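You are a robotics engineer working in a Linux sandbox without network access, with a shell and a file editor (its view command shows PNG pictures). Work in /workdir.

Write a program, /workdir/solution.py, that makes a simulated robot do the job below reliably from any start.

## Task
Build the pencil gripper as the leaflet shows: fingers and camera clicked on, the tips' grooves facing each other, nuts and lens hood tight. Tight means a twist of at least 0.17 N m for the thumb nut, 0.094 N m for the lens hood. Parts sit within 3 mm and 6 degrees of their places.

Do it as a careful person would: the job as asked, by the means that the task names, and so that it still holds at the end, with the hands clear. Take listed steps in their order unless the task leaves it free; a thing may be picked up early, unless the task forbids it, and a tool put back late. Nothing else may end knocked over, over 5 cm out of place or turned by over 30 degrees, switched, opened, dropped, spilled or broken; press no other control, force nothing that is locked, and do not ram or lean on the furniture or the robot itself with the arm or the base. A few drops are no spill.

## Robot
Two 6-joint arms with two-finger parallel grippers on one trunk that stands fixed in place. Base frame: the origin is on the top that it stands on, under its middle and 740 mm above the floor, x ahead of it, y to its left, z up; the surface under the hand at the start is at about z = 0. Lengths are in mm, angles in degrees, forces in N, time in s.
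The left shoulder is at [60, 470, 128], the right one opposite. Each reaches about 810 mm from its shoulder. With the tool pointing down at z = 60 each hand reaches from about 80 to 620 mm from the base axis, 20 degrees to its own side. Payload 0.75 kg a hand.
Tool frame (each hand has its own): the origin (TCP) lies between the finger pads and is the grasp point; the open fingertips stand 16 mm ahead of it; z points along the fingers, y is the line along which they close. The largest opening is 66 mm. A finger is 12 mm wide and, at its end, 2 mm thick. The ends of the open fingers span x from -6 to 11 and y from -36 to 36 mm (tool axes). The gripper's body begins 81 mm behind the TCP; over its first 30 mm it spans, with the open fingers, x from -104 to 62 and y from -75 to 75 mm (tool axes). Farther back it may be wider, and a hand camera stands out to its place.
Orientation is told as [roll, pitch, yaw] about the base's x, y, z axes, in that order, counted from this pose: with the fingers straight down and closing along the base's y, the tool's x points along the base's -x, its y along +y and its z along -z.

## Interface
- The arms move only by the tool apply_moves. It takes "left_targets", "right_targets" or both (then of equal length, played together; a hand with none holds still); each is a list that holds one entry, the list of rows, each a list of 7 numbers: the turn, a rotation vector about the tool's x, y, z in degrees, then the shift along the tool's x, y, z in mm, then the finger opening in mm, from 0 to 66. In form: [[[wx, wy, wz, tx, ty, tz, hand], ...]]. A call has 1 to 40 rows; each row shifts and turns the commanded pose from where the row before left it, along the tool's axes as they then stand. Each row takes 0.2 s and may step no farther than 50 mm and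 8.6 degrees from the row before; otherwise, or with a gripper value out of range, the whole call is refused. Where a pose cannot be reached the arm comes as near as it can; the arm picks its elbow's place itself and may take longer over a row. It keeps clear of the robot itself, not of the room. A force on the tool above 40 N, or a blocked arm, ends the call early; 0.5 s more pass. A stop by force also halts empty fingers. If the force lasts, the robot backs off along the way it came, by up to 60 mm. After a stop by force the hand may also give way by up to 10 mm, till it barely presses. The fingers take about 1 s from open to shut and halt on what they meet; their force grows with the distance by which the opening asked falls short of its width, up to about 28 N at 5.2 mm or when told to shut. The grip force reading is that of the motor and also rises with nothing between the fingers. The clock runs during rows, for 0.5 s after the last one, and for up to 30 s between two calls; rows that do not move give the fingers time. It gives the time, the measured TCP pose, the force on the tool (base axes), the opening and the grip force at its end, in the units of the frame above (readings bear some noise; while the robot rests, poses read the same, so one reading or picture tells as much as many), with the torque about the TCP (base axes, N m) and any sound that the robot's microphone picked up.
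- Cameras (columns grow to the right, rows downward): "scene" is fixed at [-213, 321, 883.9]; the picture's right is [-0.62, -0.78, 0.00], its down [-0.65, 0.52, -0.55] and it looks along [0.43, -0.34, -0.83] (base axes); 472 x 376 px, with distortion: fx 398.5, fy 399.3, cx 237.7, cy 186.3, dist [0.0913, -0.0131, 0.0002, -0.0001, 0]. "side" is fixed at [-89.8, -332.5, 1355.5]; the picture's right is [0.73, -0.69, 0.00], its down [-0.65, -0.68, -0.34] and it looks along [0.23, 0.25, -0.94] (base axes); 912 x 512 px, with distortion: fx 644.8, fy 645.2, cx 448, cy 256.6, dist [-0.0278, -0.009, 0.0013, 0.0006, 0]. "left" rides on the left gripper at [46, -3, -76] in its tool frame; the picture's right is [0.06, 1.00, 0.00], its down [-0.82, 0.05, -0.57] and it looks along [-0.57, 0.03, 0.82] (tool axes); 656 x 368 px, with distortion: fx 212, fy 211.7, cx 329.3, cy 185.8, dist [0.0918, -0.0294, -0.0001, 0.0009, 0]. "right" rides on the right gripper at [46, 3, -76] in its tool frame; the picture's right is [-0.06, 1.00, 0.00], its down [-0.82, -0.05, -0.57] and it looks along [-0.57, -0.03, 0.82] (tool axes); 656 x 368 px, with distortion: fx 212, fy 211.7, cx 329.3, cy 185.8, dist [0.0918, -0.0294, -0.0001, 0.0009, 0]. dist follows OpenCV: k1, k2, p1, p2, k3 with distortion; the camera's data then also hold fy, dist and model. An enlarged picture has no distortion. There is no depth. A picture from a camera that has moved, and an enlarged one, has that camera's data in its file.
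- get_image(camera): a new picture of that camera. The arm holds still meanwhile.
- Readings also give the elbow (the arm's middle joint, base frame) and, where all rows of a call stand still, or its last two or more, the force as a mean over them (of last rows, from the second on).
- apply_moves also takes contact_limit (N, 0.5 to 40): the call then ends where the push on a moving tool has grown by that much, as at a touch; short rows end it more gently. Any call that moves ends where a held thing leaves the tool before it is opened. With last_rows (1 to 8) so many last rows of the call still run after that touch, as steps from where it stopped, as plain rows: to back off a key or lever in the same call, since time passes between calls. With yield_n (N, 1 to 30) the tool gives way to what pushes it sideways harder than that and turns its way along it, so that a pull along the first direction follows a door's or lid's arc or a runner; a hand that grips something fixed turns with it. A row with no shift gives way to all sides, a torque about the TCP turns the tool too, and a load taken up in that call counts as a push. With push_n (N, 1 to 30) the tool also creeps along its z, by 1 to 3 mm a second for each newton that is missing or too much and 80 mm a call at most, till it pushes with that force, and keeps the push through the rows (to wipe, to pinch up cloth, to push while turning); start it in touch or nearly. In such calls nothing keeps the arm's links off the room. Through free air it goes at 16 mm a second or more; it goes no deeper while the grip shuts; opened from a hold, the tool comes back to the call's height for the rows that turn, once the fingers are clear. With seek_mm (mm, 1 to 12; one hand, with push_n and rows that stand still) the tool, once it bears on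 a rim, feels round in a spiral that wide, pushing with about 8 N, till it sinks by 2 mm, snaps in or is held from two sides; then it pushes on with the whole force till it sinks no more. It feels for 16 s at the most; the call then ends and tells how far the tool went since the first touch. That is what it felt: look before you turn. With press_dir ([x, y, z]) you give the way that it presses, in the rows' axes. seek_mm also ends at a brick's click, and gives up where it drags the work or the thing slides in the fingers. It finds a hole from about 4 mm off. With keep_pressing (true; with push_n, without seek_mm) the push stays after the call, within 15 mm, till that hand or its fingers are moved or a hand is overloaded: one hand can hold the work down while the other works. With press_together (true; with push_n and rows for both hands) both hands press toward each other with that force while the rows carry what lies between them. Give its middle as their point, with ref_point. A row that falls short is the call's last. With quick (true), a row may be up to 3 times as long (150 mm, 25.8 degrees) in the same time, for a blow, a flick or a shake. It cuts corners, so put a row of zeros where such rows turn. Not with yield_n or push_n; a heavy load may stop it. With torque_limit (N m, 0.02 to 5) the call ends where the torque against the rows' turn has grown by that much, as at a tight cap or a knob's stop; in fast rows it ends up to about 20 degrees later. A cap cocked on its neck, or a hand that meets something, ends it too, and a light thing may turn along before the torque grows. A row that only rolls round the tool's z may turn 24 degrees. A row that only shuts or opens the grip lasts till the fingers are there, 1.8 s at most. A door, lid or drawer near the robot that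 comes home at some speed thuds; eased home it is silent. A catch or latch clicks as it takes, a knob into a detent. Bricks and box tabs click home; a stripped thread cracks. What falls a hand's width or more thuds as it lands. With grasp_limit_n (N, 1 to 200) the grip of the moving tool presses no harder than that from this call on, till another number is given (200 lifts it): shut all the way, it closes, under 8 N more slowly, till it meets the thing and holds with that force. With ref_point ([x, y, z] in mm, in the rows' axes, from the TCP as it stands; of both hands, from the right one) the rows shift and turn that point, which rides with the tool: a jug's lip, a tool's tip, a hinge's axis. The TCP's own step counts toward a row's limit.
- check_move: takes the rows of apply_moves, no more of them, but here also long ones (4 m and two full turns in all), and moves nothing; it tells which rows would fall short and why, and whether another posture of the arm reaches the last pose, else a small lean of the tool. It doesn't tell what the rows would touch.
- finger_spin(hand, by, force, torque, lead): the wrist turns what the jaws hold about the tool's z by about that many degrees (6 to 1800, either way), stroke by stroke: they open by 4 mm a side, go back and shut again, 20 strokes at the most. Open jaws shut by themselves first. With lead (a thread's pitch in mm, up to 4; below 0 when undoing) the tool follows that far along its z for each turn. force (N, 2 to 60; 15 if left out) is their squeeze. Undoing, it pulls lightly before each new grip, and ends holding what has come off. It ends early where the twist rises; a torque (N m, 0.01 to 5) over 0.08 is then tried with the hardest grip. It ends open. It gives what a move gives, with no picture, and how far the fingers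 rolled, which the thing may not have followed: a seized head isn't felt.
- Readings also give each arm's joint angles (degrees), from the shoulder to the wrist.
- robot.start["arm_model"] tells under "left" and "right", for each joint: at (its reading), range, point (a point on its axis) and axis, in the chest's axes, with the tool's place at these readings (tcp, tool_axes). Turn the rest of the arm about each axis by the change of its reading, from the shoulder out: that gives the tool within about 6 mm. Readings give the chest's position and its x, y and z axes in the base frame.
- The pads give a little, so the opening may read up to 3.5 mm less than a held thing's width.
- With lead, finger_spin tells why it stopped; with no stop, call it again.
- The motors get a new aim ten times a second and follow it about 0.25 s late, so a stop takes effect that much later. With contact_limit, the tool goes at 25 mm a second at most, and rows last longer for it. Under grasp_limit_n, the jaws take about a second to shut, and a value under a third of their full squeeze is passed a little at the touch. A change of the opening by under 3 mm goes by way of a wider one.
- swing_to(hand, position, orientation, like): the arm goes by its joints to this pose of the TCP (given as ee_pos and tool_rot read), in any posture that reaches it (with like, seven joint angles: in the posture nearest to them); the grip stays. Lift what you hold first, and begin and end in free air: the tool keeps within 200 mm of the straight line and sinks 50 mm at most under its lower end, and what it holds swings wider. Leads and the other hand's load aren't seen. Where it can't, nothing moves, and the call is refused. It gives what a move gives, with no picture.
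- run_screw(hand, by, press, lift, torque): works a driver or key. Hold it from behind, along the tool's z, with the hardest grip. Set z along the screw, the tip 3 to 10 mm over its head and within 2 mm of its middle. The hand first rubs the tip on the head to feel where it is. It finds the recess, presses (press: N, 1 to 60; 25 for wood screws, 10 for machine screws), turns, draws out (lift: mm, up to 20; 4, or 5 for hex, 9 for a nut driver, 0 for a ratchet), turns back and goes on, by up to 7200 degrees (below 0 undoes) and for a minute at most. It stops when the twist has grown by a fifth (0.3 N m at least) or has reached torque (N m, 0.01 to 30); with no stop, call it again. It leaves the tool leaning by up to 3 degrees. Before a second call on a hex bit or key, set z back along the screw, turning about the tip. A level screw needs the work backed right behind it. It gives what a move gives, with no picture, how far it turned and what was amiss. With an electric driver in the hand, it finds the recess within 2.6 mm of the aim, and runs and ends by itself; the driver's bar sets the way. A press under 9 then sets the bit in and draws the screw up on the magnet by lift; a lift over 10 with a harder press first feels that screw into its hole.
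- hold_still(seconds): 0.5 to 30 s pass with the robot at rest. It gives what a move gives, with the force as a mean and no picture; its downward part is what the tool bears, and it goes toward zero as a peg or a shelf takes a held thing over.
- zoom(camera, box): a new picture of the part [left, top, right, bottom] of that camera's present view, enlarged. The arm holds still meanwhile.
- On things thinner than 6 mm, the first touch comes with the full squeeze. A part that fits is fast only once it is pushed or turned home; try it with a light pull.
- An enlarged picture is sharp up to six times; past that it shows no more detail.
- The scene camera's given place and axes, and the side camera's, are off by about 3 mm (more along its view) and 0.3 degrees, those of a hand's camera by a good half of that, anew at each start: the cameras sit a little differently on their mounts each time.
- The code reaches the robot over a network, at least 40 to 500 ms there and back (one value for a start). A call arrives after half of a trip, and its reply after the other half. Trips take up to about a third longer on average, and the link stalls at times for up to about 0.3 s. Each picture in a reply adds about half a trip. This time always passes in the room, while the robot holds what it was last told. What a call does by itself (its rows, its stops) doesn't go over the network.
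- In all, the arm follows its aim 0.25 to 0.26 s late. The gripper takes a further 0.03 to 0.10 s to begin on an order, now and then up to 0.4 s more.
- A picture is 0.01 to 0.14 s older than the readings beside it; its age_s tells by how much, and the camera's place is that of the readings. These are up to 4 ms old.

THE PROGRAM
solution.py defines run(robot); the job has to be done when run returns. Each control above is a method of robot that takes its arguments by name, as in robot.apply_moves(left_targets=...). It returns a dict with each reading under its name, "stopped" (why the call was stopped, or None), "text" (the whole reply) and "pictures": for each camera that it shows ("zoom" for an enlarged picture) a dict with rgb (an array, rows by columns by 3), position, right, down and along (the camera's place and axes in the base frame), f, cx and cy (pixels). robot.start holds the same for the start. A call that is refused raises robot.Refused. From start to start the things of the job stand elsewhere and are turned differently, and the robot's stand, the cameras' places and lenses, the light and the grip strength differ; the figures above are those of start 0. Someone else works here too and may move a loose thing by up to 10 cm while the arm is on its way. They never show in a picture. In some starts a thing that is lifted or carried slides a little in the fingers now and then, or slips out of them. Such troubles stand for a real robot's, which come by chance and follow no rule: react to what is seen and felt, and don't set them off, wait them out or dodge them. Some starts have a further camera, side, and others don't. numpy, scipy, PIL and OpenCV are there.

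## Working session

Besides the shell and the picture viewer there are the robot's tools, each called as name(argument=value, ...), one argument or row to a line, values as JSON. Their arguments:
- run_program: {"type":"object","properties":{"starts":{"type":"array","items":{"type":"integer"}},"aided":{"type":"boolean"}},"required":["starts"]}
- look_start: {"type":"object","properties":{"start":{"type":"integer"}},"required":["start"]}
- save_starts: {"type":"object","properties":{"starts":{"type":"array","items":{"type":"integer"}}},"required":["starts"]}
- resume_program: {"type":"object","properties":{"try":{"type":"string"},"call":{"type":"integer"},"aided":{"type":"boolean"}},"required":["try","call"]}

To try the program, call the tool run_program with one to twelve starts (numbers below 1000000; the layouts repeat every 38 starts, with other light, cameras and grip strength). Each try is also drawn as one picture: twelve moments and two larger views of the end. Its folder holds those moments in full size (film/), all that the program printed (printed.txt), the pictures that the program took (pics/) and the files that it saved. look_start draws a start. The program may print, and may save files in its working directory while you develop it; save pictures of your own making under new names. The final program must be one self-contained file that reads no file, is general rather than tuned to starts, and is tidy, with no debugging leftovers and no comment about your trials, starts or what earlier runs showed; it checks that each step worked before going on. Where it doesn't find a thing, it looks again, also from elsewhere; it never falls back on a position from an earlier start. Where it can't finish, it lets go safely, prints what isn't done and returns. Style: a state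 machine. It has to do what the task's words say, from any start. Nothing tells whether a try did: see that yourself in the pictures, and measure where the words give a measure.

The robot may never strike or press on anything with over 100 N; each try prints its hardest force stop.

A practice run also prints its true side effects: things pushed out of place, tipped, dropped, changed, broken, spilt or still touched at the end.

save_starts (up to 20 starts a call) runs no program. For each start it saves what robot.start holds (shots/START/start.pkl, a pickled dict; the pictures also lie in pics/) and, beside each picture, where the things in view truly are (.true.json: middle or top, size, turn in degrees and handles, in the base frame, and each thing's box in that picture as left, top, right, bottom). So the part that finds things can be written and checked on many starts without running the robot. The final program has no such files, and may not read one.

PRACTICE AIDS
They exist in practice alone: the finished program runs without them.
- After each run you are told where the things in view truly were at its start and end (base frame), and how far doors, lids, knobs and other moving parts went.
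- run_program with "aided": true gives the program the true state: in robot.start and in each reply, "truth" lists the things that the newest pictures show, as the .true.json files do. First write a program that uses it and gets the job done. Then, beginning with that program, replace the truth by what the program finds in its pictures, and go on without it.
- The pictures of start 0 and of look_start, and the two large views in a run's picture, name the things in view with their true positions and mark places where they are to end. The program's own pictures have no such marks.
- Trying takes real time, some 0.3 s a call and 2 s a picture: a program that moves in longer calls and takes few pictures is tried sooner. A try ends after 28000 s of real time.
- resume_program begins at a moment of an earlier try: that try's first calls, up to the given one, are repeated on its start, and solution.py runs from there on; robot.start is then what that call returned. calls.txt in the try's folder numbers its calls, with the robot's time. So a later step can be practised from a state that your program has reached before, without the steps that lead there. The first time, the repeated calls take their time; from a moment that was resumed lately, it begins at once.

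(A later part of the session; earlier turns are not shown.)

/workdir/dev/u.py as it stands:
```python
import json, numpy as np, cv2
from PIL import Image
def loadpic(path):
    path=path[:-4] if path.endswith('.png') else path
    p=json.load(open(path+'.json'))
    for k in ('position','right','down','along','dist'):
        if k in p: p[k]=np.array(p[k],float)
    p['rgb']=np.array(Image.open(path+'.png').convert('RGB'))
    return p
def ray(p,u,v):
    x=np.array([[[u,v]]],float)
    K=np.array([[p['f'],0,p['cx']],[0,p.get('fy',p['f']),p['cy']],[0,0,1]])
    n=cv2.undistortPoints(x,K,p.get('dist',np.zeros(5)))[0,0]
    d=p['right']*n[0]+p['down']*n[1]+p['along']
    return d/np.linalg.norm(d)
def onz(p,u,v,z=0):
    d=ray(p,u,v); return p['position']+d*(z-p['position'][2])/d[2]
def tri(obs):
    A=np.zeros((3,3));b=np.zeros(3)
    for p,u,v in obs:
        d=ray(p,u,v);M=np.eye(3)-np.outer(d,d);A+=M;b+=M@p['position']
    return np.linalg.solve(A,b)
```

View /tmp/v.png

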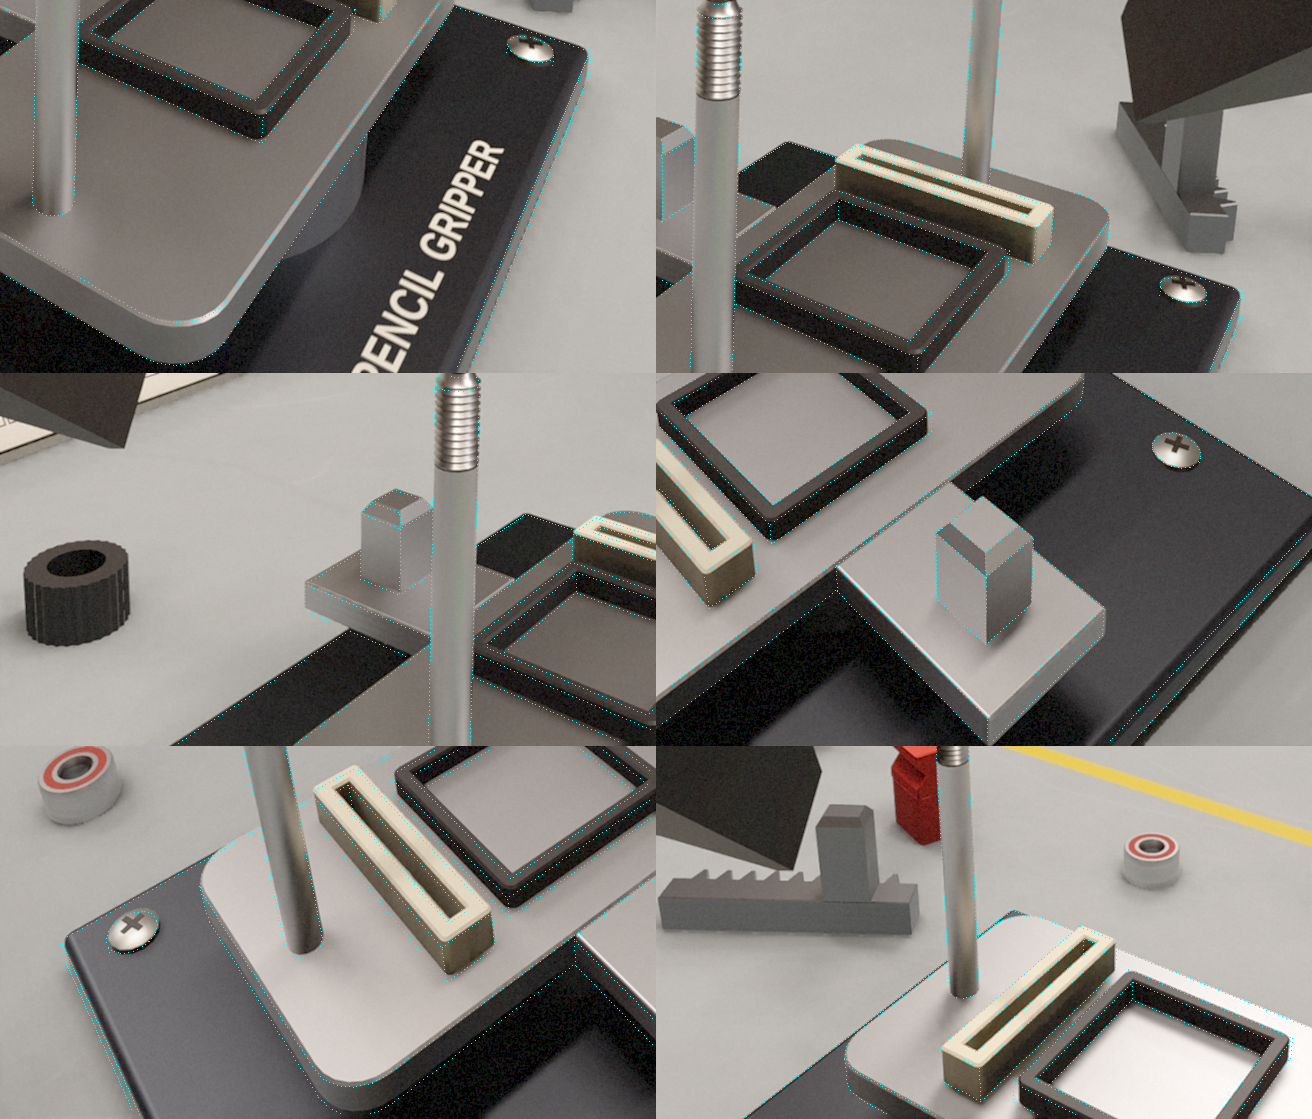

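```bash
cd /workdir; ls; ls -la dev; ls runs
```

```text
dev
pics
runs
shots
solution.py
start0
total 20684
drwxr-xr-x 2 agent agent     4096 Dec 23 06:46 .
drwxr-xr-x 7 agent agent     4096 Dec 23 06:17 ..
-rw-r--r-- 1 agent agent      881 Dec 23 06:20 anq.py
-rw-r--r-- 1 agent agent     3048 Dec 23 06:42 ba.py
-rw-r--r-- 1 agent agent    22928 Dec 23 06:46 gba.pkl
-rw-r--r-- 1 agent agent     4919 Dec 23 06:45 gba.py
-rw-r--r-- 1 agent agent     2060 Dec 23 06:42 init_fit.py
-rw-r--r-- 1 agent agent  1526595 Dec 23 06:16 leaf_00.png
-rw-r--r-- 1 agent agent  1743086 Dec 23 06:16 leaf_01.png
-rw-r--r-- 1 agent agent  1663878 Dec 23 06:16 leaf_10.png
-rw-r--r-- 1 agent agent  1586786 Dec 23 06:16 leaf_11.png
-rw-r--r-- 1 agent agent  1684426 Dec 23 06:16 leaf_20.png
-rw-r--r-- 1 agent agent  1627890 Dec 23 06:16 leaf_21.png
-rw-r--r-- 1 agent agent 10887764 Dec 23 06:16 leaflet.png
-rw-r--r-- 1 agent agent     2841 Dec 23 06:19 lib0.py
-rw-r--r-- 1 agent agent     5477 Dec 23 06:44 mdl.py
-rw-r--r-- 1 agent agent     1385 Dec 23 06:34 mkviews.py
-rw-r--r-- 1 agent agent      596 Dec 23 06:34 mont.py
-rw-r--r-- 1 agent agent      612 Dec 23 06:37 mont2.py
-rw-r--r-- 1 agent agent    16852 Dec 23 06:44 p_geom.py
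-rw-r--r-- 1 agent agent      522 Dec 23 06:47 par_base.pkl
-rw-r--r-- 1 agent agent       99 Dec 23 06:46 par_bearing.pkl
-rw-r--r-- 1 agent agent      224 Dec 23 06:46 par_board.pkl
-rw-r--r-- 1 agent agent      137 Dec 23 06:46 par_camera.pkl
-rw-r--r-- 1 agent agent      168 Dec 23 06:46 par_cover.pkl
-rw-r--r-- 1 agent agent      202 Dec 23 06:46 par_finger.pkl
-rw-r--r-- 1 agent agent      182 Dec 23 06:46 par_guide.pkl
-rw-r--r-- 1 agent agent       58 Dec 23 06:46 par_hood.pkl
-rw-r--r-- 1 agent agent      214 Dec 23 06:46 par_jaw.pkl
-rw-r--r-- 1 agent agent      123 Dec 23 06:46 par_motor.pkl
-rw-r--r-- 1 agent agent       73 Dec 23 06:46 par_nut.pkl
-rw-r--r-- 1 agent agent      129 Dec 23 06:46 par_pinion.pkl
-rw-r--r-- 1 agent agent      122 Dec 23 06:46 par_post.pkl
-rw-r--r-- 1 agent agent      112 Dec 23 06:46 par_ring.pkl
-rw-r--r-- 1 agent agent      112 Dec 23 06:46 par_shell.pkl
-rw-r--r-- 1 agent agent      181 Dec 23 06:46 par_tip.pkl
-rw-r--r-- 1 agent agent      712 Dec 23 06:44 pixo.py
-rw-r--r-- 1 agent agent    17493 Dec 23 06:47 rel.pkl
-rw-r--r-- 1 agent agent      272 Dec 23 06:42 show.py
-rw-r--r-- 1 agent agent     2210 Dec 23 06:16 stitch.py
-rw-r--r-- 1 agent agent      751 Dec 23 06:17 top.py
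-rw-r--r-- 1 agent agent      865 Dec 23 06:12 u.py
-rw-r--r-- 1 agent agent   233100 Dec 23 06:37 views.pkl
-rw-r--r-- 1 agent agent     1025 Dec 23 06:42 vis.py
003_start0
004_start0
005_start0
006_start0
007_start0
008_start1
009_start0
010_start0
```

```bash
cd /workdir; cat dev/p_geom.py
```

```text
import numpy as np
import cv2
from scipy.spatial.transform import Rotation

# ---------------------------------------------------------------- poses
# A pose is a 4x4 matrix; a twist is (shift in mm, rotation vector in rad) in the pose's own axes.

DEG = np.pi / 180
DOWN = np.diag([-1.0, 1.0, -1.0, 1.0])


def pose(shift=(0, 0, 0), turn=None):
    T = np.eye(4)
    T[:3, 3] = shift
    if turn is not None:
        T[:3, :3] = turn
    return T


def rot(vector):
    return cv2.Rodrigues(np.asarray(vector, float))[0]


def at(x=0.0, y=0.0, z=0.0, yaw=0.0):
    return pose((x, y, z), rot((0, 0, yaw * DEG)))


def pitched(angle):
    return pose(turn=rot((0, angle * DEG, 0)))


def inv(T):
    return pose(-T[:3, :3].T @ T[:3, 3], T[:3, :3].T)


def carry(T, points):
    return np.asarray(points, float) @ T[:3, :3].T + T[:3, 3]


def twisted(T, twist):
    return T @ pose(twist[:3], rot(twist[3:]))


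def twist_between(A, B):
    D = inv(A) @ B
    return np.r_[D[:3, 3], Rotation.from_matrix(D[:3, :3]).as_rotvec()]


def adjoint(T):
    """Maps a twist in the axes of T to the same motion in the axes that T is given in."""
    R, (x, y, z) = T[:3, :3], T[:3, 3]
    return np.block([[R, np.array([[0, -z, y], [z, 0, -x], [-y, x, 0]]) @ R], [np.zeros((3, 3)), R]])


def yaw_of(T):
    return np.arctan2(T[1, 0], T[0, 0]) / DEG


def lean_of(T):
    return np.arccos(np.clip(abs(T[2, 2]), 0, 1)) / DEG


def wrap(angle, period=360.0):
    return (angle + period / 2) % period - period / 2


def norm(v):
    return np.linalg.norm(v, axis=-1)


def unit(v):
    return v / np.maximum(norm(v), 1e-12)[..., None]


def spread(shift, turn):
    """Covariance of a twist from standard deviations in mm and degrees."""
    return np.diag(np.r_[np.ones(3) * shift, np.ones(3) * turn * DEG] ** 2)


# ---------------------------------------------------------------- shapes

def rect(w, d, x=0.0, y=0.0, corner=0.0):
    signs = ((1, 1), (-1, 1), (-1, -1), (1, -1))
    if not corner:
        return np.array([(x + a * w / 2, y + b * d / 2) for a, b in signs])
    arc = np.linspace(0, np.pi / 2, 6)
    return np.array([(x + a * (w / 2 - corner) + corner * np.cos(t), y + b * (d / 2 - corner) + corner * np.sin(t))
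                     for i, (a, b) in enumerate(signs) for t in arc + i * np.pi / 2])


def disc(diameter, x=0.0, y=0.0, sides=24):
    t = np.arange(sides) * 2 * np.pi / sides
    return np.c_[np.cos(t), np.sin(t)] * diameter / 2 * (1 + 3.3 / sides ** 2) + (x, y)


def ring(outline, z):
    return np.c_[outline, np.full(len(outline), float(z))]


def prism(outline, low, high):
    return [ring(outline, low), ring(outline, high)]


def tenon(w, d, x, y, low, high, chamfer, taper):
    return prism(rect(w, d, x, y), low, high - taper) + [ring(rect(w - 2 * chamfer, d - 2 * chamfer, x, y), high)]


def pin(diameter, x, low, high, chamfer, taper):
    return prism(disc(diameter, x, 0, 16), low, high - taper) + [ring(disc(diameter - 2 * chamfer, x, 0, 16), high)]


class Shape:
    """Flat faces, which hide what lies behind them, and the edges between them, which show in pictures."""

    def __init__(self, sides, owner, planes, tints, edges):
        self.sides = sides      # the faces' borders: start, end
        self.owner = owner      # the face of each side
        self.planes = planes    # for each face: a point and the normal
        self.tints = tints      # for each face: the name of its colour
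        self.edges = edges      # start, end, the two faces' normals, (rounding, weight, 0)

    def __add__(self, other):
        return Shape(np.r_[self.sides, other.sides], np.r_[self.owner, other.owner + len(self.planes)],
                     np.r_[self.planes, other.planes], np.r_[self.tints, other.tints], np.r_[self.edges, other.edges])

    def __radd__(self, zero):
        return self

    def placed(self, T):
        R = T[:3, :3].T
        planes = np.stack([carry(T, self.planes[:, 0]), self.planes[:, 1] @ R], 1)
        edges = np.concatenate([carry(T, self.edges[:, :2]), self.edges[:, 2:4] @ R, self.edges[:, 4:]], 1)
        return Shape(carry(T, self.sides), self.owner, planes, self.tints, edges)

    def unmarked(self):
        return Shape(self.sides, self.owner, self.planes, self.tints, self.edges[:0])

    def corners(self):
        return self.sides[:, 0]

    def cast(self, rays):
        """Depth and face first met by the rays (x, y, 1) from the origin."""
        depth, face = np.full(len(rays), np.inf), np.full(len(rays), -1)
        offset = (self.planes[:, 0] * self.planes[:, 1]).sum(1)
        usable = offset < 0
        usable[self.owner[self.sides[:, 0, 2] < 3]] = False
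        sides, owner = self.sides[usable[self.owner]], self.owner[usable[self.owner]]
        a, b = (sides[:, k, :2] / sides[:, k, 2:] for k in (0, 1))
        order = np.argsort(rays[:, 1])
        first, last = np.sort(np.searchsorted(rays[order, 1], np.c_[a[:, 1], b[:, 1]]), axis=1).T
        count = last - first
        s = np.repeat(np.arange(len(a)), count)
        r = order[np.arange(len(s)) - np.repeat(np.cumsum(count) - count - first, count)]
        crossed = a[s, 0] + (rays[r, 1] - a[s, 1]) * (b[s, 0] - a[s, 0]) / (b[s, 1] - a[s, 1]) > rays[r, 0]
        pairs, times = np.unique(r[crossed] * len(offset) + owner[s[crossed]], return_counts=True)
        r, f = np.divmod(pairs[times % 2 == 1], len(offset))
        z = offset[f] / ((rays[r] * self.planes[f, 1, :2]).sum(1) + self.planes[f, 1, 2])
        far_first = np.argsort(-z)
        depth[r[far_first]], face[r[far_first]] = z[far_first], f[far_first]
        return depth, face


def solid(rings, tint, holes=(), pockets=(), rounding=0.0, weight=1.0, foot=1.0, top=1.0):
    """A body through anticlockwise rings, with holes through it and pockets in its top.
    foot and top weigh the edges of its first and last ring."""
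    sides, owner, planes, edges = [], [], [], []

    def face(loops, normal):
        for loop in loops:
            sides.append(np.stack([loop, np.roll(loop, -1, 0)], 1))
            owner.append(np.full(len(loop), len(planes)))
        planes.append([loops[0][0], normal])

    def edge(a, b, n1, n2, share):
        edges.append(np.stack([a, b, n1, n2, np.tile([rounding, weight * share, 0], (len(a), 1))], 1))

    def wall(wall_rings, sign, below):
        for low, high in zip(wall_rings, wall_rings[1:]):
            low2, high2 = np.roll(low, -1, 0), np.roll(high, -1, 0)
            normals = sign * unit(np.cross(high2 - low, high - low2))
            for quad, normal in zip(np.stack([low, low2, high2, high], 1), normals):
                face([quad], normal)
            edge(low, low2, np.broadcast_to(below, low.shape), normals, foot if low is wall_rings[0] else 1)
            edge(low, high, np.roll(normals, 1, 0), normals, 1)
            below = normals
        edge(high, high2, normals, np.broadcast_to(up, low.shape), top)

    up = unit(np.cross(rings[-1], np.roll(rings[-1], -1, 0)).sum(0))
    face([rings[0]] + [h[0] for h in holes], -up)
    face([rings[-1]] + [h[-1] for h in (*holes, *pockets)], up)
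    wall(rings, 1, -up)
    for hole in holes:
        wall(hole, -1, -up)
    for pocket in pockets:
        face([pocket[0]], up)
        wall(pocket, -1, up)
    edges = np.concatenate(edges)
    return Shape(np.concatenate(sides), np.concatenate(owner), np.array(planes),
                 np.array([tint] * len(planes), dtype='U8'), edges[edges[:, 4, 1] > 0])


# ---------------------------------------------------------------- pictures and edge fitting

class Picture:
    """An undistorted picture with its camera's pose as read."""

    def __init__(self, data):
        self.f, self.centre = data['f'], np.array([data['cx'], data['cy']]) - PIXEL_ORIGIN
        axes = np.array([data['right'], data['down'], data['along']]).T
        self.read = pose(data['position'], Rotation.from_matrix(axes).as_matrix())
        self.rgb = np.ascontiguousarray(data['rgb'])
        self.size = np.array(self.rgb.shape[1::-1])
        if 'dist' in data:
            lens = np.array([[self.f, 0, self.centre[0]], [0, data['fy'], self.centre[1]], [0, 0, 1]])
            ideal = np.array([[self.f, 0, self.centre[0]], [0, self.f, self.centre[1]], [0, 0, 1]])
            grid = cv2.initUndistortRectifyMap(lens, np.array(data['dist'], float), None, ideal, tuple(self.size), cv2.CV_32FC1)
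            self.rgb = cv2.remap(self.rgb, *grid, cv2.INTER_CUBIC, borderMode=cv2.BORDER_REPLICATE)
        self.tone = cv2.GaussianBlur(np.sqrt(self.rgb.astype(np.float32) + 6), (0, 0), 0.7)
        self.maps = {}

    def project(self, points):
        return points[..., :2] / np.maximum(points[..., 2:], 1e-3) * self.f + self.centre

    def rays(self, pixels):
        return (pixels - self.centre) / self.f

    def inside(self, pixels, margin=0):
        return ((pixels >= margin) & (pixels <= self.size - 1 - margin)).all(-1)

    def sample(self, pixels, image=None):
        grid = pixels.reshape(len(pixels), -1, 2).astype(np.float32)
        values = cv2.remap(self.tone if image is None else image, grid, None, cv2.INTER_LINEAR,
                           borderMode=cv2.BORDER_REPLICATE)
        return values.reshape(pixels.shape[:-1] + (-1,))

    def edge_maps(self, shrink):
        """How much each place of the shrunk picture looks like an edge, for eight directions."""
        if shrink not in self.maps:
            tone = cv2.resize(self.tone, None, fx=1 / shrink, fy=1 / shrink, interpolation=cv2.INTER_AREA)
            gx, gy = cv2.Scharr(tone, -1, 1, 0) / 32, cv2.Scharr(tone, -1, 0, 1) / 32
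            xx, xy, yy = (gx * gx).sum(2), (gx * gy).sum(2), (gy * gy).sum(2)
            energy = xx + yy
            strength = energy / (energy + 0.03 * shrink)
            maps = []
            for t in np.arange(8) * np.pi / 8:
                c, s = float(np.cos(t)), float(np.sin(t))
                maps.append(strength * ((c * c * xx + 2 * c * s * xy + s * s * yy) / (energy + 1e-6)) ** 6)
            maps = np.array([cv2.GaussianBlur(cv2.dilate(m, np.ones((3, 3))), (0, 0), 0.8) for m in maps])
            self.maps[shrink] = maps - 0.5 * maps.mean(0)
        return self.maps[shrink]


PIXEL_ORIGIN = 0.5


def outline(shape, T, picture, screen=None, spacing=6.0, margin=3):
    """Points on the edges of the shape that show when it lies at T before the camera and behind the screen:
    their places and directions in the shape's axes, their weights and the edges they lie on."""
    seen = shape.placed(T)
    a, b, n1, n2, extra = seen.edges.transpose(1, 0, 2)
    front1, front2 = (n1 * a).sum(1) < 0, (n2 * a).sum(1) < 0
    bend = (n1 * n2).sum(1)
    rim = front1 != front2
    shown = (rim | (front1 & front2 & (bend < 0.87))) & (np.minimum(a[:, 2], b[:, 2]) > 10)
    length = norm(picture.project(a) - picture.project(b)) * shown
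    ends = np.cumsum(length)
    marks = np.arange(spacing / 2, ends[-1] if len(ends) else 0, spacing)
    e = np.searchsorted(ends, marks)
    t = (ends[e] - marks) / length[e]
    points = a[e] + (b - a)[e] * t[:, None]
    pixels = picture.project(points)
    keep = picture.inside(pixels, margin)
    e, t, points, pixels = e[keep], t[keep], points[keep], pixels[keep]
    keep = seen.cast(picture.rays(pixels))[0] > points[:, 2] - 0.15
    if screen is not None and len(e):
        around = pixels[:, None] + [[2, 2], [-2, 2], [2, -2], [-2, -2]]
        nearest = screen.cast(picture.rays(around.reshape(-1, 2)))[0].reshape(-1, 4).min(1)
        keep &= nearest > points[:, 2] - 1.0 - 8 * points[:, 2] / picture.f
    e, t, points = e[keep], t[keep], points[keep]
    along, middle = unit(b - a)[e], unit(n1 + n2)[e]
    graze = unit(np.cross(along, points))
    graze *= np.sign((graze * middle).sum(1))[:, None]
    inward = middle * np.sqrt(2 / np.maximum(1 + bend[e], 0.2))[:, None]
    points = points + extra[e, :1] * (np.where(rim[e, None], graze, middle) - inward)
    return carry(inv(T), points), along @ T[:3, :3], extra[e, 1] * np.where(rim[e], 1.0, 0.6), (e, t)


def edge_normals(picture, T, points, along):
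    pixels = picture.project(carry(T, points))
    tangent = unit(picture.project(carry(T, points + 0.01 * along)) - pixels)
    return pixels, tangent[:, ::-1] * (1, -1)


def edge_slopes(picture, T, points, normals):
    """How far each point moves across its edge in the picture for each component of a twist of T."""
    P = carry(T, points)
    d = np.c_[normals, -(normals * P[:, :2]).sum(1) / P[:, 2]] * (picture.f / P[:, 2:]) @ T[:3, :3]
    return np.c_[d, np.cross(points, d)]


def edges_across(picture, pixels, normals, reach):
    """The steps of colour along each normal: their distances in pixels and how clear they are."""
    steps = np.arange(-reach - 2, reach + 3)
    tangent = normals[:, ::-1] * (1, -1)
    grid = (pixels[:, None, None] + normals[:, None, None] * steps[None, :, None, None]
            + tangent[:, None, None] * np.array([-2.0, 0, 2])[None, None, :, None])
    profile = picture.sample(grid).mean(2)
    slope = norm(profile[:, 2:] - profile[:, :-2]) / 2
    before, here, after = slope[:, :-2], slope[:, 1:-1], slope[:, 2:]
    peak = (here > before) & (here >= after)
    offset = steps[2:-2] + 0.5 * (before - after) / np.minimum(before - 2 * here + after, -1e-6) * peak
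    clear = peak * here ** 4 / (here ** 4 + 0.14 ** 4) * np.minimum(1, 0.6 + 0.5 * here)
    return offset, clear


class Fit:
    """A fitted pose, the information that the pictures hold on it, and the share of its edges that they show."""

    def __init__(self, T, info, pull, quality, count):
        self.T, self.info, self.pull, self.quality, self.count = T, info, pull, quality, count


def refine(views, shape, T, expected, doubt, reach=8, spacing=6.0):
    """Fits the pose T of a shape to the edges in views of (picture, camera pose, screen before the shape),
    held to the expected pose with the covariance doubt."""
    hold = np.linalg.inv(doubt)
    rounds = [(reach, (reach / 2, reach / 3, reach / 4, reach / 6))] * (reach > 4) + [(4, (1.6, 1.2, 0.9)), (3, (0.8, 0.7))]
    for far, blurs in rounds:
        found = []
        for picture, camera, screen in views:
            rel = inv(camera) @ T
            points, along, weight, _ = outline(shape, rel, picture, screen, spacing)
            if len(points):
                pixels, normals = edge_normals(picture, rel, points, along)
                offset, clear = edges_across(picture, pixels, normals, far)
                found.append((edge_slopes(picture, rel, points, normals), offset, clear, weight))
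        if not found:
            return Fit(T, np.zeros((6, 6)), np.zeros(6), 0.0, 0)
        J, offset, clear, weight = map(np.concatenate, zip(*found))
        worth = weight / (0.5 ** 2 * max(3.0, len(J) / 40))
        pulled, x = twist_between(T, expected), np.zeros(6)
        for blur in np.repeat(blurs, 2):
            match = clear * np.exp(-0.5 * ((offset - (J @ x)[:, None]) / blur) ** 2)
            total = match.sum(1)
            aim = (match * offset).sum(1) / (total + 1e-9)
            w = worth * total / (total + 0.15) * min(1, (1.2 / blur) ** 2)
            info = J.T @ (J * w[:, None])
            x = np.linalg.solve(info + hold, J.T @ (w * aim) + hold @ pulled)
        T = twisted(T, x)
    near = (clear * np.exp(-0.5 * ((offset - (J @ x)[:, None]) / 1.0) ** 2)).max(1)
    return Fit(T, info, J.T @ (w * (aim - J @ x)), float(near @ weight / weight.sum()), len(J))


def slide(picture, shape, T, radius, screen=None, shrink=3, count=2):
    """The best shifts of the shape's outline within the picture, up to radius pixels, as (score, shift)."""
    points, along, weight, _ = outline(shape, T, picture, screen, 2.5 * shrink, -radius)
    if len(points) < 8:
        return []
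    pixels, normals = edge_normals(picture, T, points, along)
    r = int(radius / shrink) + 1
    maps = picture.edge_maps(shrink)
    maps = np.pad(maps, ((0, 0), (2 * r + 2,) * 2, (2 * r + 2,) * 2), constant_values=0.15)
    bins = np.round(np.arctan2(normals[:, 1], normals[:, 0]) * 8 / np.pi).astype(int) % 8
    cells = np.round((pixels + 0.5) / shrink - 0.5).astype(int) + r + 2
    score = np.zeros((2 * r + 1, 2 * r + 1), np.float32)
    for k, (u, v), w in zip(bins, cells, weight / weight.sum()):
        score += float(w) * maps[k, v:v + 2 * r + 1, u:u + 2 * r + 1]
    vs, us = np.nonzero(score >= cv2.dilate(score, np.ones((5, 5))))
    best = np.argsort(-score[vs, us])[:count]
    return [(float(score[vs[i], us[i]]), np.array([us[i] - r, vs[i] - r]) * float(shrink)) for i in best]


def shifted_in_view(picture, T, shift, centre):
    """The pose before the camera that moves the shape's centre by so many pixels at the same distance."""
    P = carry(T, centre)
    ray = np.r_[picture.rays(picture.project(P) + shift), 1]
    return pose(unit(ray) * norm(P) - P) @ T
```

```bash
cd /workdir; cat dev/mdl.py; cat dev/lib0.py; cat dev/anq.py; cat dev/vis.py
```

```text
from p_geom import *
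class P(dict):
    __getattr__=dict.__getitem__
def plate(h,tint,holes,p,pockets=()):
    return solid(prism(rect(p.L,p.W,corner=p.c),0,h),tint,[prism(disc(p.hole,s*p.hx,0,16),0,h) for s in (-1,1)]+[prism(o,0,h) for o in holes],pockets,rounding=p.r)
def base(p):
    z=p.z
    s=solid(prism(rect(p.fw,p.fd,0,p.fy),0,p.fh),'black',rounding=p.fr)
    s+=solid(prism(disc(40),p.fh,z-p.pt),'metal',weight=0)
    s+=solid(prism(rect(p.L,p.W,corner=p.c),z-p.pt,z),'metal',rounding=p.r)
    s+=solid(prism(rect(p.tw,p.ty-28,0,(p.ty+28)/2),z-p.pt,p.tz),'metal',rounding=p.r)
    s+=solid(tenon(p.nw,p.nd,0,p.ny,p.tz,p.nz,p.nc,p.nt),'metal')
    s+=solid(prism(rect(p.mo,p.mo),z,p.mz),'black',[prism(rect(p.mi,p.mi),z,p.mz)],rounding=.3)
    s+=solid(prism(rect(p.sw,p.sd,p.sx),z,p.sz),'white',pockets=[prism(rect(p.si,p.sj,p.sx),z+1,p.sz)])
    for k in (-1,1): s+=solid(pin(p.ud,k*p.ux,z,p.uz,p.uc,p.ut),'metal')
    for k in (-1,1):
        for y in (p.y1,p.y2): s+=solid(prism(disc(p.cd,k*p.cx,y,16),p.fh,p.ch),'metal',foot=0)
    return s
def rackline(p):
    pts=[(32,p.y0),(32,p.y1)]
    for k in range(4,-5,-1):
        x=p.x0+k*p.pitch;pts+=[(x+p.wr/2,p.y1),(x+p.wt/2,p.y2),(x-p.wt/2,p.y2),(x-p.wr/2,p.y1)]
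    return np.array(pts+[(-32,p.y1),(-32,p.y0)])
def jaw(p):
    return solid(prism(-rackline(p),0,p.h),'grey')+solid(tenon(p.pw,p.pd,-p.px,-p.py,p.h,34,p.pc,p.pt),'grey')
def tip(p):
    prof=np.array([(-p.w/2,p.z1),(p.w/2,p.z1),(p.w/2,p.g0),(p.gx,(p.g0+p.g1)/2),(p.w/2,p.g1),(p.w/2,30),(p.tx,30),(-p.w/2,p.tz)])
    rings=[np.c_[prof[:,0],np.full(len(prof),y),prof[:,1]] for y in (p.d/2,-p.d/2)]
    return solid(prism(rect(p.w0,p.d0),0,p.z1),'red',rounding=p.r0,top=0)+solid(rings,'red',rounding=p.r)
def post(p):
    return solid(prism(rect(p.w,p.d),0,p.h),'orange',rounding=p.r)+solid(tenon(p.tw,p.td,0,0,p.h,49,p.c,p.t),'orange')
def finger(p):
    return solid(prism(rect(p.sw,p.sd,0,p.sy),0,p.sh),'white',rounding=p.r)+solid(prism(rect(p.bw,p.bd,0,p.by),0,p.bh),'white',rounding=p.r)+solid(tenon(p.tw,p.td,0,p.ty,p.bh,52,p.c,p.t),'white')
def camera(p):
    return solid(prism(rect(p.w,p.d,corner=p.c),0,p.h),'grey',rounding=p.r)+solid(pin(p.ld,0,p.h,p.lh,p.lc,p.lt),'black')
def nut(p):
    return solid(prism(disc(p.bd),0,p.bh),'brass')+solid(prism(disc(p.d,sides=32),p.bh,24),'brass',pockets=[prism(disc(p.hole),p.bh+1,24)])
def bearing(p):
    return solid(prism(disc(p.d),0,p.h),'metal',[prism(disc(p.hole),0,p.h)],rounding=p.r)+solid(prism(disc(p.ro),p.h,p.h+.05),'red',[prism(disc(p.ri),p.h,p.h+.05)],foot=0)
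def hood(p):
    return solid(prism(disc(p.d,sides=32),0,p.h),'black',[prism(disc(p.hole),0,p.h)])
def motor(p):
    o=rect(p.w,p.w)
    return solid(prism(o,0,p.z1),'metal',rounding=p.r,top=0)+solid(prism(o,p.z1,p.z2),'black',rounding=p.r)+solid(prism(o,p.z2,p.h),'metal',rounding=p.r,foot=0)+solid(pin(p.sd,0,p.h,56,p.c,p.t),'metal')
def board(p):
    s=solid(prism(rect(p.t,36),5,31),'green')
    for k in (1,-1):
        s+=solid(prism(rect(p.ct,p.cw,k*(p.t+p.ct)/2,k*p.cy),p.c0,p.c1),'black')+solid(prism(rect(p.mt,p.mw,k*(p.t+p.mt)/2,k*p.my),p.m0,p.m1),'metal')
    return s+solid(prism(rect(p.hw,p.hd),0,p.hh),'wood',rounding=p.r)
def pinion(p):
    pts=[]
    for k in range(12):
        c,s=np.cos(k*np.pi/6),np.sin(k*np.pi/6)
        for r,w in ((p.r0,-p.w0),(p.r1,-p.w1),(p.r2,-p.w2),(p.r2,p.w2),(p.r1,p.w1),(p.r0,p.w0)): pts.append((r*c-w*s,r*s+w*c))
    return solid(prism(np.array(pts),0,p.h),'brass',[prism(disc(p.hole),0,p.h)])
def cover(p):
    return plate(6,'metal',[rect(p.sw,p.sd,0,k*p.sy) for k in (-1,1)]+[disc(p.bd)],p).placed(at(z=12))+solid(prism(rect(p.kw,p.kd),0,12),'wood')
def guide(p):
    s=solid(prism(rect(p.L,p.W,corner=p.c),0,p.fz),'blue',[prism(disc(p.ch,0,0,16),0,p.fz)],rounding=p.r,top=0)
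    s+=solid(prism(rect(p.L,p.W,corner=p.c),p.fz,16),'blue',[prism(disc(p.hole,k*p.hx,0,16),p.fz,16) for k in (-1,1)]+[prism(rect(p.ww,p.wd),p.fz,16)],rounding=p.r,foot=0)
    for k in (-1,1): s+=solid(prism(rect(p.ww/2-p.bx,p.bd,k*(p.ww/2+p.bx)/2),p.fz,p.bz),'blue',rounding=p.r)
    return s
def ring_(p): return plate(8,'mint',[rect(p.ww,p.wd)],p)
def shell(p): return plate(24,'black',[rect(p.ww,p.wd)],p)
PL=dict(L=110,W=56,c=9,hole=7,hx=45,r=.4)
M=dict(base=(base,P(L=110,W=56,z=24,fw=150,fd=114,fy=8,fh=6,fr=.8,pt=5,c=9,r=.5,tw=26,ty=58,tz=24,nw=10,nd=10,ny=46,nz=39,nc=1.5,nt=2.5,mo=37,mi=31,mz=28,sw=9,sd=43,sx=28,sz=31,si=3.5,sj=37,ud=6,ux=45,uz=92,uc=1.5,ut=2,cd=9,cx=64,y1=-39,y2=39,ch=7)),
 jaw=(jaw,P(y0=-6.5,y1=2.3,y2=6.5,x0=0,pitch=6.283,wr=4.2,wt=1.2,h=10,pw=12,pd=8,px=16,py=-2,pc=1.5,pt=2.5)),
 tip=(tip,P(w=15,d=19,w0=14.6,d0=18.6,z1=16,g0=18.5,g1=27,gx=3.5,tx=-2,tz=24,r=.4,r0=.7)),
 post=(post,P(w=19,d=19,h=41,r=1,tw=9,td=9,c=1.5,t=2.5)),
 finger=(finger,P(sw=19,sd=15,sy=10,sh=19,bw=14,bd=20,by=-7.5,bh=18,tw=8,td=12,ty=-8,c=1.5,t=2.5,r=.8)),
 camera=(camera,P(w=28,d=28,c=4,h=24,r=.5,ld=10,lh=32,lc=.7,lt=1)),
 nut=(nut,P(bd=13,bh=11,d=23,hole=6.5)),bearing=(bearing,P(d=15.5,h=9,hole=7,r=.4,ro=13.4,ri=9.6)),hood=(hood,P(d=19.5,h=14,hole=11)),
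 motor=(motor,P(w=30,z1=6,z2=22,h=28,r=1,sd=6,c=1.5,t=2)),
 board=(board,P(t=2.4,ct=1.6,cw=11,cy=-7,c0=17,c1=28,mt=2,mw=10,my=8,m0=19,m1=23,hw=36,hd=52,hh=13,r=.7)),
 pinion=(pinion,P(r0=9.4,r1=12,r2=13.8,w0=1.2,w1=1.1,w2=.45,h=10,hole=7)),
 cover=(cover,P(PL,sw=58,sd=10,sy=18,bd=16.5,kw=70,kd=36)),
 guide=(guide,P(PL,fz=5,ch=8,ww=76,wd=46,bx=16,bd=19,bz=15)),ring=(ring_,P(PL,ww=76,wd=46)),shell=(shell,P(PL,ww=76,wd=46)))
import numpy as np, cv2, pickle
from scipy.spatial.transform import Rotation as Rot
from PIL import Image
R0=np.diag([-1.,1.,-1.])
def rpy2R(rpy): return Rot.from_euler('xyz',rpy,degrees=True).as_matrix()@R0
def R2rpy(R): return Rot.from_matrix(R@R0).as_euler('xyz',degrees=True)
LOG=[]
def log(tag,r):
    LOG.append((tag,{k:v for k,v in r.items() if k!='pictures'}))
    pickle.dump(LOG,open('log.pkl','wb'))
class Arm:
    def __init__(s,robot,side):
        s.robot=robot;s.side=side;s.upd(robot.start);s.p=s.mp.copy();s.R=s.mR.copy();s.open=66
    def upd(s,r):
        s.r=r;s.mp=np.array(r[s.side+'_ee_pos']);s.mR=rpy2R(r[s.side+'_tool_rot'])
    def rows(s,p,R,op,step=30,ang=7,n=None):
        rv=Rot.from_matrix(s.R.T@R).as_rotvec(degrees=True)
        n=n or max(1,int(np.ceil(max(np.linalg.norm(p-s.p)/step,np.linalg.norm(rv)/ang))))
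        out=[];Rc=s.R
        for i in range(n):
            out.append([*map(float,rv/n),*map(float,Rc.T@(p-s.p)/n),float(op)])
            Rc=Rc@Rot.from_rotvec(rv/n,degrees=True).as_matrix()
        return out
    def go(s,p=None,R=None,op=None,step=30,ang=7,n=None,hold=0,**kw):
        p=s.p if p is None else np.array(p,float);R=s.R if R is None else R;op=s.open if op is None else op
        rows=s.rows(p,R,op,step,ang,n)+[[0,0,0,0,0,0,float(op)]]*hold
        for i in range(0,len(rows),40):
            r=s.robot.apply_moves(**{s.side+'_targets':[rows[i:i+40]]},**kw)
        s.p=p;s.R=R;s.open=op;s.upd(r);log(('go',s.side,p.tolist(),R2rpy(R).tolist(),op,kw),r)
        return r
def project(p,X):
    d=np.asarray(X,float)-p['position']
    x=d@p['right']/(d@p['along']);y=d@p['down']/(d@p['along'])
    k=p.get('dist',np.zeros(5));r2=x*x+y*y;f=1+k[0]*r2+k[1]*r2*r2
    xd=x*f+2*k[2]*x*y+k[3]*(r2+2*x*x);yd=y*f+k[2]*(r2+2*y*y)+2*k[3]*x*y
    return np.stack([p['f']*xd+p['cx'],p.get('fy',p['f'])*yd+p['cy']],-1)
def Rz(a): c,s=np.cos(a),np.sin(a); return np.array([[c,-s,0],[s,c,0],[0,0,1]])
def Ry(a): c,s=np.cos(a),np.sin(a); return np.array([[c,0,s],[0,1,0],[-s,0,c]])
UP=np.hypot(59.5,300);UPA=np.arctan2(59.5,300)
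def fk(side,q):
    s=1 if side=='right' else -1;q=np.radians(q)
    A=Rz(s*q[0]);B=A@Ry(q[1]+q[2]);R=B@Rz(s*q[3])@Ry(q[4])@Rz(s*q[5])
    return np.array([60,-470*s,128])+A@Ry(q[1])@[59.5,0,300]+300*B[:,2]+200*R[:,2],R
def ik(side,p,R):
    s=1 if side=='right' else -1
    w=p-200*R[:,2]-[60,-470*s,128];az=np.arctan2(w[1],w[0]);r=np.hypot(w[0],w[1]);d=np.hypot(r,w[2])
    if d>UP+300-1: return None
    a=np.arctan2(r,w[2])-np.arccos((UP**2+d*d-300**2)/(2*UP*d));e=np.pi-np.arccos((UP**2+300**2-d*d)/(2*UP*300))
    M=(Rz(az)@Ry(a+e)).T@R
    q=np.degrees([s*az,a-UPA,e+UPA,s*np.arctan2(M[1,2],M[0,2]),np.arccos(M[2,2]),s*np.arctan2(M[2,1],-M[2,0])])
    if (q<[-173,-102,4,-173,-103,-173]).any() or (q>[173,69,176,173,124,173]).any(): return None
    return q
from lib0 import *
import sys,pickle
def qread(side,r):
    q=np.delete(r[side+'_joint angles'],2).astype(float)
    p=np.array(r[side+'_ee_pos']);R=rpy2R(r[side+'_tool_rot']);q0=q.copy()
    def res(q):
        a,b=fk(side,q);return np.r_[(a-p)/.1,Rot.from_matrix(b@R.T).as_rotvec(degrees=True)/.05,(q-q0)/.04]
    for i in range(2):
        r0=res(q);J=np.array([(res(q+1e-3*e)-r0)/1e-3 for e in np.eye(6)]).T;q=q-np.linalg.lstsq(J,r0,rcond=None)[0]
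    return q,res(q)
if __name__=='__main__':
    L=pickle.load(open(sys.argv[1]+'/log.pkl','rb'))
    np.set_printoptions(precision=2,suppress=True,linewidth=200,floatmode='fixed',sign=' ')
    pq=None
    for t,r in L[int(sys.argv[2]):int(sys.argv[3])]:
        if t[1]!='right':continue
        qc=ik('right',np.array(t[2]),rpy2R(t[3]));q,rs=qread('right',r)
        if pq is not None: print('dq',q-pq,'err',qc-q)
        pq=q
from p_geom import *
from u import loadpic
from PIL import Image
def pic(f):
    return Picture(loadpic(f))
def overlay(p,items,scale=1,gamma=.7):
    im=(255*(p.rgb/255.)**gamma).astype(np.uint8)
    im=cv2.resize(im,None,fx=scale,fy=scale,interpolation=cv2.INTER_CUBIC)
    for k,(shape,T,*scr) in enumerate(items):
        pts,al,w,_=outline(shape,T,p,scr[0] if scr else None,4./scale)
        for u,v in (p.project(carry(T,pts))+.5)*scale-.5:
            im[max(0,int(round(v))):int(round(v))+1,max(0,int(round(u))):int(round(u))+1]=[(0,255,255),(255,255,0),(255,0,255)][k%3]
    return im
def sheet(ims,n,f='/tmp/v.png'):
    h=max(i.shape[0] for i in ims);w=max(i.shape[1] for i in ims)
    ims=[np.pad(i,((0,h-i.shape[0]),(0,w-i.shape[1]),(0,0))) for i in ims]
    while len(ims)%n: ims.append(ims[0]*0)
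    Image.fromarray(np.vstack([np.hstack(ims[i:i+n]) for i in range(0,len(ims),n)])).save(f)
def label(im,t):
    im=np.ascontiguousarray(im);cv2.putText(im,str(t),(5,18),0,.55,(255,255,0),1,cv2.LINE_AA);return im
```

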